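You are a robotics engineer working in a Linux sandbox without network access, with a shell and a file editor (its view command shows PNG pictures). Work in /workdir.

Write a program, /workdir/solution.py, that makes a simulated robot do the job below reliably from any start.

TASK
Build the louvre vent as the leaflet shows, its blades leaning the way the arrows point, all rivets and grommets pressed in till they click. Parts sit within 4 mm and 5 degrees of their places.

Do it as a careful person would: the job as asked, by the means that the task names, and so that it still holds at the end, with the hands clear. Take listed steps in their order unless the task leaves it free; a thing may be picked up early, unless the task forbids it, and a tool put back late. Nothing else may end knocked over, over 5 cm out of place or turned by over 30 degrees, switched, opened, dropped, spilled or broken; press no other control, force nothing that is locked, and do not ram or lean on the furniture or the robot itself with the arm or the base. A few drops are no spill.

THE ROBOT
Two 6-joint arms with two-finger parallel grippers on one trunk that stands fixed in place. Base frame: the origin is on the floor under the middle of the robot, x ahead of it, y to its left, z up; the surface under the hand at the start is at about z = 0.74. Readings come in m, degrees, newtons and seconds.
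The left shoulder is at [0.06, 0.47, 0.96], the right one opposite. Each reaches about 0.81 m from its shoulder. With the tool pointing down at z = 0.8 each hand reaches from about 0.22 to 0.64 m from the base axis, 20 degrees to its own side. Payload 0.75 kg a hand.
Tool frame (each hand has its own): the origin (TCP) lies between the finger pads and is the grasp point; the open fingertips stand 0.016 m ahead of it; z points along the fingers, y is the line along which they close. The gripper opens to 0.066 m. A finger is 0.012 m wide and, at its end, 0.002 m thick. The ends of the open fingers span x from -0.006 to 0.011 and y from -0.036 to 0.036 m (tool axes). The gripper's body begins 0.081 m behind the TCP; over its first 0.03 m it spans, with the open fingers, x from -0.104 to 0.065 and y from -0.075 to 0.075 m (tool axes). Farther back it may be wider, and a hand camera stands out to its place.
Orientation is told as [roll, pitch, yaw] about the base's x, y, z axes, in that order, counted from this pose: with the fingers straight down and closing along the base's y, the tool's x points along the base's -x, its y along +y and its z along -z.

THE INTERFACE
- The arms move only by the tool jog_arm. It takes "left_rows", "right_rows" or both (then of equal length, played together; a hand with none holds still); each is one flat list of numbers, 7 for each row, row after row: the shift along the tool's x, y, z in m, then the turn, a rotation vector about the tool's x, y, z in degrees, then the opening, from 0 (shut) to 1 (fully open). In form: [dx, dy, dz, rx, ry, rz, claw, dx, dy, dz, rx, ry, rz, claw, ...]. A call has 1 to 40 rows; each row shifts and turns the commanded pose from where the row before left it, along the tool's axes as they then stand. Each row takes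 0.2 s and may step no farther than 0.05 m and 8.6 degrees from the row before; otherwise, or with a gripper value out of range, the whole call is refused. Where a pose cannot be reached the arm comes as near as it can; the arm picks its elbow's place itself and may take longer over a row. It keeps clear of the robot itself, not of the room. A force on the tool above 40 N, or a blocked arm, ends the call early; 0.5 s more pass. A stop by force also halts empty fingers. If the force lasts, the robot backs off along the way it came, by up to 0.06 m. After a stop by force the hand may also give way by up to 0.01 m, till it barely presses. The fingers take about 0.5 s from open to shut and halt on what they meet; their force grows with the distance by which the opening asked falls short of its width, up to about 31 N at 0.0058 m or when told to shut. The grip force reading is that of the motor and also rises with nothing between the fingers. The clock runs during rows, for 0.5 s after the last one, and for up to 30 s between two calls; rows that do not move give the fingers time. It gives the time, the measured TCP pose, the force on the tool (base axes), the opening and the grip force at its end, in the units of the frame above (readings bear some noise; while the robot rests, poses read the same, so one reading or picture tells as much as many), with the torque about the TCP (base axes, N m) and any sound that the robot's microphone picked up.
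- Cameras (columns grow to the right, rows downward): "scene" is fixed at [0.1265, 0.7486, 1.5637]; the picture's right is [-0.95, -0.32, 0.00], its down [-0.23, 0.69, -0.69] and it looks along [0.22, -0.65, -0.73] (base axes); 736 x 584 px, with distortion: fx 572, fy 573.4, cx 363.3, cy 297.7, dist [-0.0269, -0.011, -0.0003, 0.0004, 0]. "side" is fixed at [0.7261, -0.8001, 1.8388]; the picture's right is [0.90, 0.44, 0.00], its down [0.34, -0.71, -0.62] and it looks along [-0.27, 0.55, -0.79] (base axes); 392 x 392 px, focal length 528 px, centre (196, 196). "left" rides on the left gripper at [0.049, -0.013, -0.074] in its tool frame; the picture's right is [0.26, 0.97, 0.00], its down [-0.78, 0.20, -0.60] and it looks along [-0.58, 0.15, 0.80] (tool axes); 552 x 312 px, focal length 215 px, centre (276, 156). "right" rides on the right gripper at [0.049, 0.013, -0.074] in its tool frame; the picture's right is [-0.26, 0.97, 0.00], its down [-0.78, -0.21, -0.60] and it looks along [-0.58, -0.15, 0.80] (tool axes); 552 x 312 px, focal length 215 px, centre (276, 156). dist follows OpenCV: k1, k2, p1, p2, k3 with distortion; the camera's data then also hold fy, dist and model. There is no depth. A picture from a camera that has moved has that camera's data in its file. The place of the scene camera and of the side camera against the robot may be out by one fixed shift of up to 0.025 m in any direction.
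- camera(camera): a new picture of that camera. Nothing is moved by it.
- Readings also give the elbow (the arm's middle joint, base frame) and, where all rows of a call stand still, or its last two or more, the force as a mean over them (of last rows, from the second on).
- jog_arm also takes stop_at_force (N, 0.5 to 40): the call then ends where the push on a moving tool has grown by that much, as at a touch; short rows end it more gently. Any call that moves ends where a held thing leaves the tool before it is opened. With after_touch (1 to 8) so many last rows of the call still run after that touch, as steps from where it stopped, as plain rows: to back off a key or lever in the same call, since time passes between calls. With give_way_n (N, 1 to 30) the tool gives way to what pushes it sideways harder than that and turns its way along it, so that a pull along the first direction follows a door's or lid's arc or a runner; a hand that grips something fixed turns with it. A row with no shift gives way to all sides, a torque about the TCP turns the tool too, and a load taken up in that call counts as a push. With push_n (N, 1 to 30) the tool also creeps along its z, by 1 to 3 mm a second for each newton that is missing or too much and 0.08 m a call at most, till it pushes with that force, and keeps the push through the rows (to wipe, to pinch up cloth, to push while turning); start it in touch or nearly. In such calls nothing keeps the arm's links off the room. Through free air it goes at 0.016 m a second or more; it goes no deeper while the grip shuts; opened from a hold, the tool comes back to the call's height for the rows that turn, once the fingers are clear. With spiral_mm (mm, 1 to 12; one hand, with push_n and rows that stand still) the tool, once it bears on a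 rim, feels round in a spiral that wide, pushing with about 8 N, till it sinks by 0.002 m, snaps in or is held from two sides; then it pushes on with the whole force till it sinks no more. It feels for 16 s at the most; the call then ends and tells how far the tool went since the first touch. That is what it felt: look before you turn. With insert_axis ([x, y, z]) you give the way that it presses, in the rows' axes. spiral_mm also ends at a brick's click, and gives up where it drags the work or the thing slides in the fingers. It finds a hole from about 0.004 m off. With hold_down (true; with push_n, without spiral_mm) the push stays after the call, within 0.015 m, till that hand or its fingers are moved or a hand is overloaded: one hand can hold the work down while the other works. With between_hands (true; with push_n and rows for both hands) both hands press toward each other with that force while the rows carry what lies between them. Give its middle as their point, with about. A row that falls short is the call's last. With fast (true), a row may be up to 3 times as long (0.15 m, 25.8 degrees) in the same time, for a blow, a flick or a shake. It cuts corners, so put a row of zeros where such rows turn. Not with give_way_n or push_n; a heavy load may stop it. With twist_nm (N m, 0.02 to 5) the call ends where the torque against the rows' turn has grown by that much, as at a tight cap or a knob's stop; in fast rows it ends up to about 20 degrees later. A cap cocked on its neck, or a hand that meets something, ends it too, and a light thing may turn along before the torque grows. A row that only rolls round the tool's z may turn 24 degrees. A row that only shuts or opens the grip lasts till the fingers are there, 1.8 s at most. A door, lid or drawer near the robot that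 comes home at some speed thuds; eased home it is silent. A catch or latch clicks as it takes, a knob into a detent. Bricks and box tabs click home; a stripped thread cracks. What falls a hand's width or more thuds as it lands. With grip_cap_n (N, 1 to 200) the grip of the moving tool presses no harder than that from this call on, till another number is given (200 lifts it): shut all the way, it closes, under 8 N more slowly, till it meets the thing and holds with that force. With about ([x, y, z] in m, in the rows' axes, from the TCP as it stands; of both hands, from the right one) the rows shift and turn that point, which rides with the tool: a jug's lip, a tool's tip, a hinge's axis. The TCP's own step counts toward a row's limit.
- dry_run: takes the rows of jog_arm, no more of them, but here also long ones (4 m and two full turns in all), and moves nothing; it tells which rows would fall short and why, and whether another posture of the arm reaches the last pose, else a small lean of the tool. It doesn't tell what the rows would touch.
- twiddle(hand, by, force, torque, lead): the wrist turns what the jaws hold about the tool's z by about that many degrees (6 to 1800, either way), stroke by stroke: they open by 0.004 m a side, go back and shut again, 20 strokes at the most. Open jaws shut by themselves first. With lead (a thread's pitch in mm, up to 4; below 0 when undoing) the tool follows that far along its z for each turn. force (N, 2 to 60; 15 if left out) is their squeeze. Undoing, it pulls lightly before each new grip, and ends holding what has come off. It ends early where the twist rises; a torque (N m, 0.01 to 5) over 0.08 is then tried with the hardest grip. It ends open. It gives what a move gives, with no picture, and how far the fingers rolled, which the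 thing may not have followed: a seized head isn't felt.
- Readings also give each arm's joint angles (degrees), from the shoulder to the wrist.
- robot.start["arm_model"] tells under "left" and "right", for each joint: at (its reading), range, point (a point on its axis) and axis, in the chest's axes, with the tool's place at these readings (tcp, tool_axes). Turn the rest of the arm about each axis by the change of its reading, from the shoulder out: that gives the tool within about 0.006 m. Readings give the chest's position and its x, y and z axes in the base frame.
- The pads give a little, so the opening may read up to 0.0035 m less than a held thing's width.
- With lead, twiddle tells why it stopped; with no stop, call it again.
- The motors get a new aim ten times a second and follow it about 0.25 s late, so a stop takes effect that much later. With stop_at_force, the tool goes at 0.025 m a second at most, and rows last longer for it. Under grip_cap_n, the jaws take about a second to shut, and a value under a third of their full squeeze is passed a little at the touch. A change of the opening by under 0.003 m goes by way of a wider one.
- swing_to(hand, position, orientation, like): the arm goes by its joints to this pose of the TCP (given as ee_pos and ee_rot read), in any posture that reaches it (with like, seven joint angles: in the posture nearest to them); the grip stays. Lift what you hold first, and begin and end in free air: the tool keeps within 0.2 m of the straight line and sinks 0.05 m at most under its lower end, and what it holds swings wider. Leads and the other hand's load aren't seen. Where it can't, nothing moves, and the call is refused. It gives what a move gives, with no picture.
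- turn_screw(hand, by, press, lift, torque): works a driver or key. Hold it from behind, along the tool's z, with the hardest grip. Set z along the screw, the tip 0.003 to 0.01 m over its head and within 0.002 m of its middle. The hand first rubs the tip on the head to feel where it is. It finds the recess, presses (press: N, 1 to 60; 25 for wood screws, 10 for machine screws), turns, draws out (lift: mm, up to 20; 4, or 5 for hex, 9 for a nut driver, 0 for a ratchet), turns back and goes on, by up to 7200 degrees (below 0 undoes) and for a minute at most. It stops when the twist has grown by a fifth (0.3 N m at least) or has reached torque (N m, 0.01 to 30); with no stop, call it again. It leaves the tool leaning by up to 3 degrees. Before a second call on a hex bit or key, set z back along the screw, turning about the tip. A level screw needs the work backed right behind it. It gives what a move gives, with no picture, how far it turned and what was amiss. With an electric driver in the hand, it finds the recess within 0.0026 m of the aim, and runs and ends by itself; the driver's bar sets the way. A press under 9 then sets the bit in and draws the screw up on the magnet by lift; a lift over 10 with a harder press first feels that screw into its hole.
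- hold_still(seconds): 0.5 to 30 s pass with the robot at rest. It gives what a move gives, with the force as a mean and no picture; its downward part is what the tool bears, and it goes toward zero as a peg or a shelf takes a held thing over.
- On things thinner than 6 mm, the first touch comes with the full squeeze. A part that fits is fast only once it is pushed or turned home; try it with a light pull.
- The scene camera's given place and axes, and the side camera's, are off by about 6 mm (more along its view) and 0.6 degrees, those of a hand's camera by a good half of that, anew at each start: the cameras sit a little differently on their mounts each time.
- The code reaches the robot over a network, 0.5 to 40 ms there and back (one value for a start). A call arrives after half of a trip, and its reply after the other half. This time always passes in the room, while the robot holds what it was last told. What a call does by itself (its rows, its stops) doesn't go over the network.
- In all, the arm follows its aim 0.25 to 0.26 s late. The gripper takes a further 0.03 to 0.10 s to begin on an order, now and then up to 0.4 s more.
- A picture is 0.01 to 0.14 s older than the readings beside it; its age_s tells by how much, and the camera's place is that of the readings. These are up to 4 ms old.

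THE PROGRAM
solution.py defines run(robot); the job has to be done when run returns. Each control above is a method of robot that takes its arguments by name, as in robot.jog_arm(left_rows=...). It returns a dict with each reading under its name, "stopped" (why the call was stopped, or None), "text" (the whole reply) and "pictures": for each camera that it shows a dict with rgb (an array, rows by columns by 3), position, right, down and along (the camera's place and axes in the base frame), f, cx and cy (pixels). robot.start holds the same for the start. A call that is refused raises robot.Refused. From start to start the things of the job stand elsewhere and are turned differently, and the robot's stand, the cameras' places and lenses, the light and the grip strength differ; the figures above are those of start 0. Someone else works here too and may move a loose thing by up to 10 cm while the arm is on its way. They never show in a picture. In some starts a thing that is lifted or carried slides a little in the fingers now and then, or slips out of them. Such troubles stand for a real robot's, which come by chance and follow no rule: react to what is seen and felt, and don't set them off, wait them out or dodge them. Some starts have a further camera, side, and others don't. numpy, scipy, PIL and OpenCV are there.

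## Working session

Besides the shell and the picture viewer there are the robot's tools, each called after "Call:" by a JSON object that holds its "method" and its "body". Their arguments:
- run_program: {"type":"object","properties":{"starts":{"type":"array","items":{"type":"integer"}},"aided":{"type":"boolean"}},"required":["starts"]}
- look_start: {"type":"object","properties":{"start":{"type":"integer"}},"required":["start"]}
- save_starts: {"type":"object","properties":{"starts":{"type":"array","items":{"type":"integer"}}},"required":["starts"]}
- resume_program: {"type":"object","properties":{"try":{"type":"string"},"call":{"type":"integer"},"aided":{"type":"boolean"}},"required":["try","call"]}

Start 0 reads:
t: 0.0
left_ee_pos: [0.2742, 0.096, 1.0671]
left_ee_rot: [0.6, 0.3, 0.0]
left_wrist_force: [0.8, 0.0, -0.6]
left_wrist_torque: [0.0, 0.02, 0.01]
left_opening: 0.0664
left_finger_force: 0.1
left_joint angles: [60.2, 15.0, 0.0, 68.8, 0.0, 96.9, 60.1]
left_elbow: [0.1283, 0.3515, 1.2326]
right_ee_pos: [0.3133, -0.1656, 1.0731]
right_ee_rot: [-0.5, 0.3, 0.1]
right_wrist_force: [-0.3, -0.2, 0.2]
right_wrist_torque: [0.01, 0.0, 0.02]
right_opening: 0.0662
right_finger_force: 0.0
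right_joint angles: [50.3, 7.7, 0.0, 77.8, 0.0, 95.2, 50.1]
right_elbow: [0.1221, -0.3932, 1.248]
chest position: [0.0, -0.0, 0.96]
chest axes: [[1.0, 0.0, 0.0], [0.0, 1.0, 0.0], [0.0, 0.0, 1.0]]
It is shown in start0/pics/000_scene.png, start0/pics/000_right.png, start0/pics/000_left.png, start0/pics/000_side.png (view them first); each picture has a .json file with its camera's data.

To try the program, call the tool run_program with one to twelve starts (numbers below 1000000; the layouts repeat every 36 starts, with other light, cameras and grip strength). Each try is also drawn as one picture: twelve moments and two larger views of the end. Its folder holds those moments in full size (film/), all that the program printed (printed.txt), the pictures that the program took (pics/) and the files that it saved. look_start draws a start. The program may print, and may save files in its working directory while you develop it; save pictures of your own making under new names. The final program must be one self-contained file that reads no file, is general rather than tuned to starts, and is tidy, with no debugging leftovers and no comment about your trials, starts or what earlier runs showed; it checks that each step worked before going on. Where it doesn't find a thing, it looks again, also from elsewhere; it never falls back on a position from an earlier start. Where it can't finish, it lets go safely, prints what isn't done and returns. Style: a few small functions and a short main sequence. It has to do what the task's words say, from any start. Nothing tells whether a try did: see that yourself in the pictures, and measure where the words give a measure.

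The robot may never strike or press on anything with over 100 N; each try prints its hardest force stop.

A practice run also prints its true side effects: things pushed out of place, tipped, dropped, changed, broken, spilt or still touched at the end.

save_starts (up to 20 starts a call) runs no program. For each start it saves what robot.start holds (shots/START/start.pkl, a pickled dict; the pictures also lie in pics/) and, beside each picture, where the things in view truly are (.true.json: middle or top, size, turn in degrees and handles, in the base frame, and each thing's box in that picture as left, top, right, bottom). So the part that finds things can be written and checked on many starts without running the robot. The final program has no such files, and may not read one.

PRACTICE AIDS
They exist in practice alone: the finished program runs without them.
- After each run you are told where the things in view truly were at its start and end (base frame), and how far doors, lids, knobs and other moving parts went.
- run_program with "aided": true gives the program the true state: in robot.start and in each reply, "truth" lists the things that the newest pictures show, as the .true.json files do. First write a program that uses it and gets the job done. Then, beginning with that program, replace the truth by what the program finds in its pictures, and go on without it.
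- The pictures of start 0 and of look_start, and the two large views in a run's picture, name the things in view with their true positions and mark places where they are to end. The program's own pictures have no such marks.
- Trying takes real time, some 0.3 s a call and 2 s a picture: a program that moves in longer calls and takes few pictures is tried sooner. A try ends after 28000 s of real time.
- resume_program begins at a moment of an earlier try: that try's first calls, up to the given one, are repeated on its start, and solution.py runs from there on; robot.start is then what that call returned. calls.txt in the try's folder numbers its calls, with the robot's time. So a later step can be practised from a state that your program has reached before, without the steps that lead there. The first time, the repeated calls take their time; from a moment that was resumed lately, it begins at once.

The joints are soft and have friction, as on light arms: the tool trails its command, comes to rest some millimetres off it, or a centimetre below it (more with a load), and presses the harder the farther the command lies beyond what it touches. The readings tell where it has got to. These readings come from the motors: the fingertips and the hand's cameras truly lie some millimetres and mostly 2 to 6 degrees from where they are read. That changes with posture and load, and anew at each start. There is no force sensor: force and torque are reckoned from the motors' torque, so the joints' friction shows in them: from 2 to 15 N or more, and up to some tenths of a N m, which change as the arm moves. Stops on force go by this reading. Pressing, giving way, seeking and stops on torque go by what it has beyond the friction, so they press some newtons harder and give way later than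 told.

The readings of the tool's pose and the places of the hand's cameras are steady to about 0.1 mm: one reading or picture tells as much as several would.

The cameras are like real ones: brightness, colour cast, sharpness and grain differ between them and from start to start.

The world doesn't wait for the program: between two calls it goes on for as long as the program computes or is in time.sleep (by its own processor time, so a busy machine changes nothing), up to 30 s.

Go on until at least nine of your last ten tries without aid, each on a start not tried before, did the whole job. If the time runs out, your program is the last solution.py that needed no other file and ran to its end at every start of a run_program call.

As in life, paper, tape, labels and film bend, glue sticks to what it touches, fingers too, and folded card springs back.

```bash
cd /workdir; ls -laR . | head -50; for f in start0/pics/*.json; do echo $f; cat $f; echo; done; nproc; free -g; python3 -c "import cv2, scipy, numpy; print(cv2.__version__, scipy.__version__, numpy.__version__)"; pip list 2>/dev/null
```

```text
.:
total 16
drwxr-xr-x  4 agent agent 4096 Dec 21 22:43 .
drwxr-xr-x 22 root  root  4096 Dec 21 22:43 ..
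drwxr-xr-x  2 agent agent 4096 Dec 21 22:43 pics
drwxr-xr-x  3 agent agent 4096 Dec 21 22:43 start0

./pics:
total 8
drwxr-xr-x 2 agent agent 4096 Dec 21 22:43 .
drwxr-xr-x 4 agent agent 4096 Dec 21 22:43 ..

./start0:
total 12
drwxr-xr-x 3 agent agent 4096 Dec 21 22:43 .
drwxr-xr-x 4 agent agent 4096 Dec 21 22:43 ..
drwxr-xr-x 2 agent agent 4096 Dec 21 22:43 pics

./start0/pics:
total 1352
drwxr-xr-x 2 agent agent   4096 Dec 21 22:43 .
drwxr-xr-x 3 agent agent   4096 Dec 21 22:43 ..
-rw-r--r-- 1 agent agent    197 Jan  1  1970 000_left.json
-rw-r--r-- 1 agent agent 252478 Jan  1  1970 000_left.png
-rw-r--r-- 1 agent agent    198 Jan  1  1970 000_right.json
-rw-r--r-- 1 agent agent 249108 Jan  1  1970 000_right.png
-rw-r--r-- 1 agent agent    276 Jan  1  1970 000_scene.json
-rw-r--r-- 1 agent agent 607957 Jan  1  1970 000_scene.png
-rw-r--r-- 1 agent agent    198 Jan  1  1970 000_side.json
-rw-r--r-- 1 agent agent 244323 Jan  1  1970 000_side.png
start0/pics/000_left.json
{"position": [0.2259, 0.0823, 1.1407], "right": [-0.256, 0.9666, 0.0107], "down": [0.7791, 0.1998, 0.5943], "along": [0.5722, 0.1605, -0.8042], "f": 215.3, "cx": 276.0, "cy": 156.0, "age_s": 0.039}
start0/pics/000_right.json
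{"position": [0.2653, -0.152, 1.1477], "right": [0.254, 0.9671, -0.0113], "down": [0.7798, -0.1978, 0.594], "along": [0.5723, -0.1597, -0.8044], "f": 215.3, "cx": 276.0, "cy": 156.0, "age_s": 0.032}
start0/pics/000_scene.json
{"position": [0.1265, 0.7486, 1.5637], "right": [-0.9466, -0.3225, 0.0], "down": [-0.2339, 0.6866, -0.6883], "along": [0.222, -0.6515, -0.7254], "f": 572.0, "cx": 363.3, "cy": 297.7, "fy": 573.4, "dist": [-0.0269, -0.011, -0.0003, 0.0004, 0], "model": "radial", "age_s": 0.08}
start0/pics/000_side.json
{"position": [0.7261, -0.8001, 1.8388], "right": [0.8991, 0.4378, 0.0], "down": [0.3449, -0.7084, -0.6158], "along": [-0.2696, 0.5536, -0.7879], "f": 527.5, "cx": 196.0, "cy": 196.0, "age_s": 0.089}
2
               total        used        free      shared  buff/cache   available
Mem:               3           0           3           0           0           3
Swap:              0           0           0
4.12.0 1.16.1 2.3.5
```

View /workdir/start0/pics/000_scene.png

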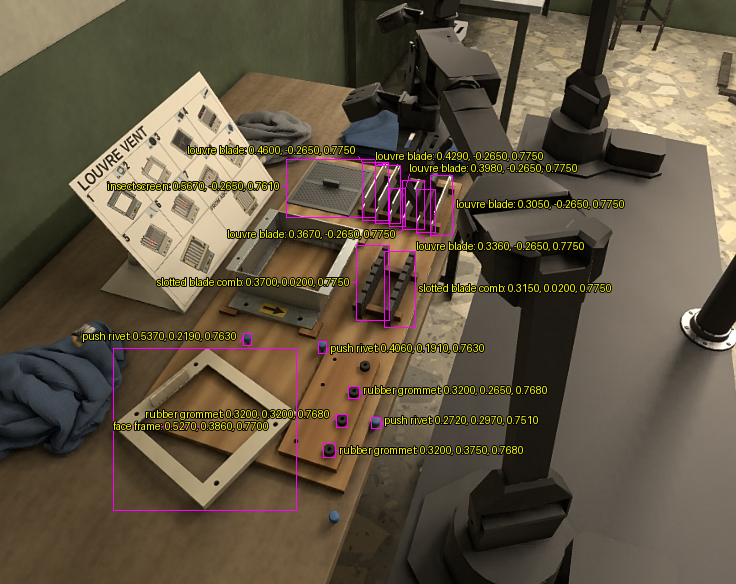

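View /workdir/start0/pics/000_right.png

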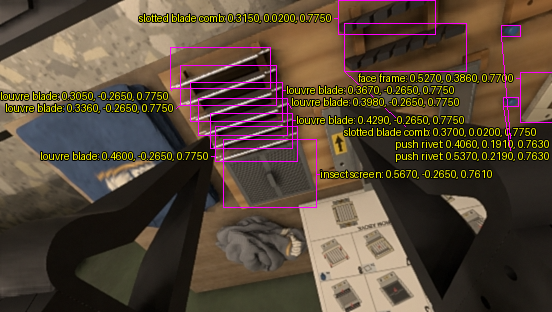

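View /workdir/start0/pics/000_left.png

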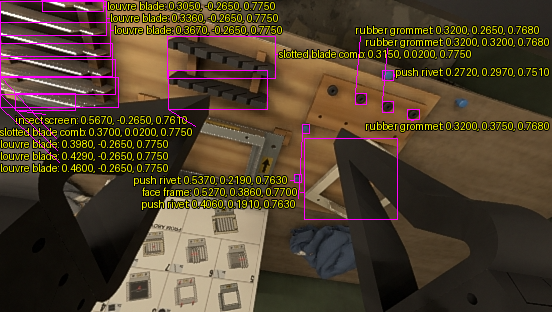

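View /workdir/start0/pics/000_side.png

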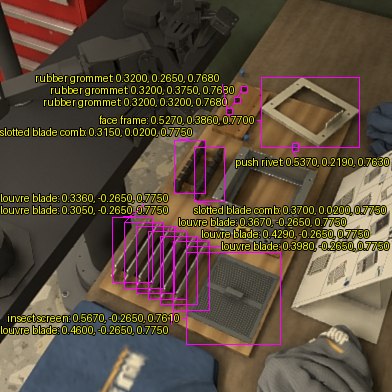

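Call:
{"method": "save_starts", "body": {"starts": [0,1,2,3,4,5,6,7,8,9,10,11,12,13,14,15,16,17,18,19]}}

```text
shots/0: start.pkl, pics/000_scene.true.json, pics/000_right.true.json, pics/000_left.true.json, pics/000_side.true.json
shots/1: start.pkl, pics/000_scene.true.json, pics/000_right.true.json, pics/000_left.true.json, pics/000_side.true.json
shots/2: start.pkl, pics/000_scene.true.json, pics/000_right.true.json, pics/000_left.true.json, pics/000_side.true.json
shots/3: start.pkl, pics/000_scene.true.json, pics/000_right.true.json, pics/000_left.true.json, pics/000_side.true.json
shots/4: start.pkl, pics/000_scene.true.json, pics/000_right.true.json, pics/000_left.true.json, pics/000_side.true.json
shots/5: start.pkl, pics/000_scene.true.json, pics/000_right.true.json, pics/000_left.true.json, pics/000_side.true.json
shots/6: start.pkl, pics/000_scene.true.json, pics/000_right.true.json, pics/000_left.true.json, pics/000_side.true.json
shots/7: start.pkl, pics/000_scene.true.json, pics/000_right.true.json, pics/000_left.true.json, pics/000_side.true.json
shots/8: start.pkl, pics/000_scene.true.json, pics/000_right.true.json, pics/000_left.true.json, pics/000_side.true.json
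shots/9: start.pkl, pics/000_scene.true.json, pics/000_right.true.json, pics/000_left.true.json, pics/000_side.true.json
shots/10: start.pkl, pics/000_scene.true.json, pics/000_right.true.json, pics/000_left.true.json, pics/000_side.true.json
shots/11: start.pkl, pics/000_scene.true.json, pics/000_right.true.json, pics/000_left.true.json, pics/000_side.true.json
shots/12: start.pkl, pics/000_scene.true.json, pics/000_right.true.json, pics/000_left.true.json, pics/000_side.true.json
shots/13: start.pkl, pics/000_scene.true.json, pics/000_right.true.json, pics/000_left.true.json, pics/000_side.true.json
shots/14: start.pkl, pics/000_scene.true.json, pics/000_right.true.json, pics/000_left.true.json, pics/000_side.true.json
shots/15: start.pkl, pics/000_scene.true.json, pics/000_right.true.json, pics/000_left.true.json, pics/000_side.true.json
shots/16: start.pkl, pics/000_scene.true.json, pics/000_right.true.json, pics/000_left.true.json, pics/000_side.true.json
shots/17: start.pkl, pics/000_scene.true.json, pics/000_right.true.json, pics/000_left.true.json, pics/000_side.true.json
shots/18: start.pkl, pics/000_scene.true.json, pics/000_right.true.json, pics/000_left.true.json, pics/000_side.true.json
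shots/19: start.pkl, pics/000_scene.true.json, pics/000_right.true.json, pics/000_left.true.json, pics/000_side.true.json
```

Call:
{"method": "save_starts", "body": {"starts": [20,21,22,23,24,25,26,27,28,29,30,31,32,33,34,35]}}

```text
shots/20: start.pkl, pics/000_scene.true.json, pics/000_right.true.json, pics/000_left.true.json, pics/000_side.true.json
shots/21: start.pkl, pics/000_scene.true.json, pics/000_right.true.json, pics/000_left.true.json, pics/000_side.true.json
shots/22: start.pkl, pics/000_scene.true.json, pics/000_right.true.json, pics/000_left.true.json, pics/000_side.true.json
shots/23: start.pkl, pics/000_scene.true.json, pics/000_right.true.json, pics/000_left.true.json, pics/000_side.true.json
shots/24: start.pkl, pics/000_scene.true.json, pics/000_right.true.json, pics/000_left.true.json, pics/000_side.true.json
shots/25: start.pkl, pics/000_scene.true.json, pics/000_right.true.json, pics/000_left.true.json, pics/000_side.true.json
shots/26: start.pkl, pics/000_scene.true.json, pics/000_right.true.json, pics/000_left.true.json, pics/000_side.true.json
shots/27: start.pkl, pics/000_scene.true.json, pics/000_right.true.json, pics/000_left.true.json, pics/000_side.true.json
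shots/28: start.pkl, pics/000_scene.true.json, pics/000_right.true.json, pics/000_left.true.json, pics/000_side.true.json
shots/29: start.pkl, pics/000_scene.true.json, pics/000_right.true.json, pics/000_left.true.json, pics/000_side.true.json
shots/30: start.pkl, pics/000_scene.true.json, pics/000_right.true.json, pics/000_left.true.json, pics/000_side.true.json
shots/31: start.pkl, pics/000_scene.true.json, pics/000_right.true.json, pics/000_left.true.json, pics/000_side.true.json
shots/32: start.pkl, pics/000_scene.true.json, pics/000_right.true.json, pics/000_left.true.json, pics/000_side.true.json
shots/33: start.pkl, pics/000_scene.true.json, pics/000_right.true.json, pics/000_left.true.json, pics/000_side.true.json
shots/34: start.pkl, pics/000_scene.true.json, pics/000_right.true.json, pics/000_left.true.json, pics/000_side.true.json
shots/35: start.pkl, pics/000_scene.true.json, pics/000_right.true.json, pics/000_left.true.json, pics/000_side.true.json
```

```bash
cd /workdir; ls -R shots/0; cat shots/0/pics/000_scene.true.json; echo; python3 -c "
import pickle
d=pickle.load(open('shots/0/start.pkl','rb'))
for k,v in d.items():
    if k=='pictures':
        for c,p in v.items():
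            print(c,{a:(b if a!='rgb' else b.shape) for a,b in p.items()})
    else: print(k,':',v)
"
```

```text
shots/0:
pics
start.pkl

shots/0/pics:
000_left.json
000_left.png
000_left.true.json
000_right.json
000_right.png
000_right.true.json
000_scene.json
000_scene.png
000_scene.true.json
000_side.json
000_side.png
000_side.true.json
{"time_s": 0.0, "things": [{"name": "insect screen", "centre": [0.567, -0.265, 0.761], "size": [0.181, 0.153, 0.018], "yaw": -90.0, "tilt": 0, "foot_top_z": [0.752, 0.77], "box": [286, 159, 375, 217]}, {"name": "slotted blade comb", "centre": [0.37, 0.02, 0.775], "size": [0.011, 0.162, 0.047], "yaw": 0.0, "tilt": 0, "foot_top_z": [0.752, 0.799], "box": [356, 245, 389, 320]}, {"name": "slotted blade comb", "centre": [0.315, 0.02, 0.775], "size": [0.011, 0.162, 0.047], "yaw": 0.0, "tilt": 0, "foot_top_z": [0.752, 0.799], "box": [384, 251, 415, 327]}, {"name": "louvre blade", "centre": [0.305, -0.265, 0.775], "size": [0.181, 0.003, 0.047], "yaw": -90.0, "tilt": 0, "foot_top_z": [0.752, 0.799], "box": [430, 175, 452, 235]}, {"name": "louvre blade", "centre": [0.336, -0.265, 0.775], "size": [0.181, 0.003, 0.047], "yaw": -90.0, "tilt": 0, "foot_top_z": [0.752, 0.799], "box": [416, 189, 435, 232]}, {"name": "louvre blade", "centre": [0.367, -0.265, 0.775], "size": [0.181, 0.003, 0.047], "yaw": -90.0, "tilt": 0, "foot_top_z": [0.752, 0.799], "box": [402, 180, 424, 229]}, {"name": "louvre blade", "centre": [0.398, -0.265, 0.775], "size": [0.181, 0.003, 0.047], "yaw": -90.0, "tilt": 0, "foot_top_z": [0.752, 0.799], "box": [389, 188, 405, 226]}, {"name": "louvre blade", "centre": [0.429, -0.265, 0.775], "size": [0.181, 0.003, 0.047], "yaw": -90.0, "tilt": 0, "foot_top_z": [0.752, 0.799], "box": [375, 165, 400, 223]}, {"name": "louvre blade", "centre":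 [0.46, -0.265, 0.775], "size": [0.181, 0.003, 0.047], "yaw": -90.0, "tilt": 0, "foot_top_z": [0.752, 0.799], "box": [362, 162, 388, 220]}, {"name": "face frame", "centre": [0.527, 0.386, 0.77], "size": [0.196, 0.212, 0.036], "yaw": -109.0, "tilt": 0, "foot_top_z": [0.752, 0.788], "box": [113, 348, 296, 510]}, {"name": "push rivet", "centre": [0.272, 0.297, 0.751], "size": [0.015, 0.015, 0.022], "yaw": 102.0, "tilt": 0, "foot_top_z": [0.74, 0.762], "box": [371, 417, 380, 428]}, {"name": "rubber grommet", "centre": [0.32, 0.375, 0.768], "size": [0.018, 0.018, 0.016], "yaw": -90.0, "tilt": 0, "foot_top_z": [0.76, 0.776], "box": [323, 443, 335, 457]}, {"name": "push rivet", "centre": [0.406, 0.191, 0.763], "size": [0.015, 0.015, 0.022], "yaw": 177.0, "tilt": 0, "foot_top_z": [0.752, 0.774], "box": [318, 341, 326, 353]}, {"name": "rubber grommet", "centre": [0.32, 0.32, 0.768], "size": [0.018, 0.018, 0.016], "yaw": -90.0, "tilt": 0, "foot_top_z": [0.76, 0.776], "box": [336, 414, 347, 427]}, {"name": "push rivet", "centre": [0.537, 0.219, 0.763], "size": [0.015, 0.015, 0.022], "yaw": -71.0, "tilt": 0, "foot_top_z": [0.752, 0.774], "box": [243, 333, 251, 345]}, {"name": "rubber grommet", "centre": [0.32, 0.265, 0.768], "size": [0.018, 0.018, 0.016], "yaw": -90.0, "tilt": 0, "foot_top_z": [0.76, 0.776], "box": [348, 386, 359, 398]}]}
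stopped : None
text : t: 0.0
left_ee_pos: [0.2742, 0.096, 1.0671]
left_ee_rot: [0.6, 0.3, 0.0]
left_wrist_force: [0.8, 0.0, -0.6]
left_wrist_torque: [0.0, 0.02, 0.01]
left_opening: 0.0664
left_finger_force: 0.1
left_joint angles: [60.2, 15.0, 0.0, 68.8, 0.0, 96.9, 60.1]
left_elbow: [0.1283, 0.3515, 1.2326]
right_ee_pos: [0.3133, -0.1656, 1.0731]
right_ee_rot: [-0.5, 0.3, 0.1]
right_wrist_force: [-0.3, -0.2, 0.2]
right_wrist_torque: [0.01, 0.0, 0.02]
right_opening: 0.0662
right_finger_force: 0.0
right_joint angles: [50.3, 7.7, 0.0, 77.8, 0.0, 95.2, 50.1]
right_elbow: [0.1221, -0.3932, 1.248]
chest position: [0.0, -0.0, 0.96]
chest axes: [[1.0, 0.0, 0.0], [0.0, 1.0, 0.0], [0.0, 0.0, 1.0]]
t : 0.0
left_ee_pos : [0.2742, 0.096, 1.0671]
left_ee_rot : [0.6, 0.3, 0.0]
left_wrist_force : [0.8, 0.0, -0.6]
left_wrist_torque : [0.0, 0.02, 0.01]
left_opening : 0.0664
left_finger_force : 0.1
left_joint angles : [60.2, 15.0, 0.0, 68.8, 0.0, 96.9, 60.1]
left_elbow : [0.1283, 0.3515, 1.2326]
right_ee_pos : [0.3133, -0.1656, 1.0731]
right_ee_rot : [-0.5, 0.3, 0.1]
right_wrist_force : [-0.3, -0.2, 0.2]
right_wrist_torque : [0.01, 0.0, 0.02]
right_opening : 0.0662
right_finger_force : 0.0
right_joint angles : [50.3, 7.7, 0.0, 77.8, 0.0, 95.2, 50.1]
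right_elbow : [0.1221, -0.3932, 1.248]
chest position : [0.0, -0.0, 0.96]
chest axes : [[1.0, 0.0, 0.0], [0.0, 1.0, 0.0], [0.0, 0.0, 1.0]]
scene {'position': array([0.1265, 0.7486, 1.5637]), 'right': array([-0.9466, -0.3225,  0.    ]), 'down': array([-0.2339,  0.6866, -0.6883]), 'along': array([ 0.222 , -0.6515, -0.7254]), 'f': 572.0, 'cx': 363.3, 'cy': 297.7, 'fy': 573.4, 'dist': array([-0.0269, -0.011 , -0.0003,  0.0004,  0.    ]), 'model': 'radial', 'age_s': 0.08, 'rgb': (584, 736, 3)}
right {'position': array([ 0.2653, -0.152 ,  1.1477]), 'right': array([ 0.254 ,  0.9671, -0.0113]), 'down': array([ 0.7798, -0.1978,  0.594 ]), 'along': array([ 0.5723, -0.1597, -0.8044]), 'f': 215.3, 'cx': 276.0, 'cy': 156.0, 'age_s': 0.032, 'rgb': (312, 552, 3)}
left {'position': array([0.2259, 0.0823, 1.1407]), 'right': array([-0.256 ,  0.9666,  0.0107]), 'down': array([0.7791, 0.1998, 0.5943]), 'along': array([ 0.5722,  0.1605, -0.8042]), 'f': 215.3, 'cx': 276.0, 'cy': 156.0, 'age_s': 0.039, 'rgb': (312, 552, 3)}
side {'position': array([ 0.7261, -0.8001,  1.8388]), 'right': array([0.8991, 0.4378, 0.    ]), 'down': array([ 0.3449, -0.7084, -0.6158]), 'along': array([-0.2696,  0.5536, -0.7879]), 'f': 527.5, 'cx': 196.0, 'cy': 196.0, 'age_s': 0.089, 'rgb': (392, 392, 3)}
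arm_model : {'left': {'at': [60.22, 15.01, 0.01, 68.78, -0.01, 96.91, 60.14], 'range': [[-175.0, 175.0], [-104.0, 70.0], [0.0, 0.0], [2.0, 178.0], [-175.0, 175.0], [-105.0, 126.0], [-175.0, 175.0]], 'point': [[0.06, 0.47, -0.048], [0.06, 0.47, 0.0], [0.06, 0.47, 0.0], [0.1271, 0.3527, 0.2743], [0.2259, 0.1801, 0.296], [0.2753, 0.0938, 0.3068], [0.2746, 0.0949, 0.2021]], 'axis': [[0.0, 0.0, -1.0], [0.868, 0.4966, 0.0], [0.0, 0.0, 0.0], [0.868, 0.4966, 0.0], [-0.4937, 0.8629, -0.1082], [0.868, 0.4966, 0.0002], [0.0059, -0.0106, 0.9999]], 'slides': [False, False, False, False, False, False, False], 'tcp': [0.2742, 0.0959, 0.1071], 'tool_axes': [[-1.0, 0.0006, 0.0051], [0.0007, 0.9999, 0.0106], [-0.0051, 0.0106, -0.9999]]}, 'right': {'at': [50.27, 7.65, 0.0, 77.83, -0.05, 95.16, 50.14], 'range': [[-175.0, 175.0], [-104.0, 70.0], [0.0, 0.0], [2.0, 178.0], [-175.0, 175.0], [-105.0, 126.0], [-175.0, 175.0]], 'point': [[0.06, -0.47, -0.0481], [0.06, -0.47, 0.0], [0.06, -0.47, 0.0], [0.1233, -0.3939, 0.2894], [0.2507, -0.2405, 0.3051], [0.3144, -0.1639, 0.313], [0.3137, -0.1648, 0.2083]], 'axis': [[0.0, 0.0, 1.0], [-0.7691, 0.6391, 0.0], [0.0, 0.0, 0.0], [-0.7691, 0.6391, 0.0], [0.6372, 0.7667, 0.0787], [-0.769, 0.6392, -0.0009], [-0.0066, -0.0093, -0.9999]], 'slides': [False, False, False, False, False, False, False], 'tcp': [0.3132, -0.1657, 0.1133], 'tool_axes': [[-1.0, -0.0014, 0.0058], [-0.0014, 1.0, -0.0093], [-0.0058, -0.0093, -0.9999]]}}
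```

```bash
cd /workdir; mkdir -p tmp; cat > crop.py <<'E'
import sys,cv2
# crop.py src x0 y0 x1 y1 scale out
src=sys.argv[1]; x0,y0,x1,y1=map(int,sys.argv[2:6]); s=float(sys.argv[6]); out=sys.argv[7]
im=cv2.imread(src)[y0:y1,x0:x1]
cv2.imwrite(out,cv2.resize(im,None,fx=s,fy=s,interpolation=cv2.INTER_CUBIC))
E
python3 crop.py shots/0/pics/000_scene.png 50 60 480 540 2.6 tmp/a.png
python3 - <<'E'
import cv2,numpy as np
for k in range(3):
    ims=[cv2.resize(cv2.imread(f'/workdir/shots/{i}/pics/000_scene.png'),(490,389),interpolation=cv2.INTER_AREA) for i in range(12*k,12*k+12)]
    for i,im in enumerate(ims): cv2.putText(im,str(12*k+i),(5,25),0,0.9,(0,255,255),2)
    cv2.imwrite(f'/workdir/tmp/m{k}.png',np.vstack([np.hstack(ims[4*r:4*r+4]) for r in range(3)]))
E
```

```text
(no output)
```

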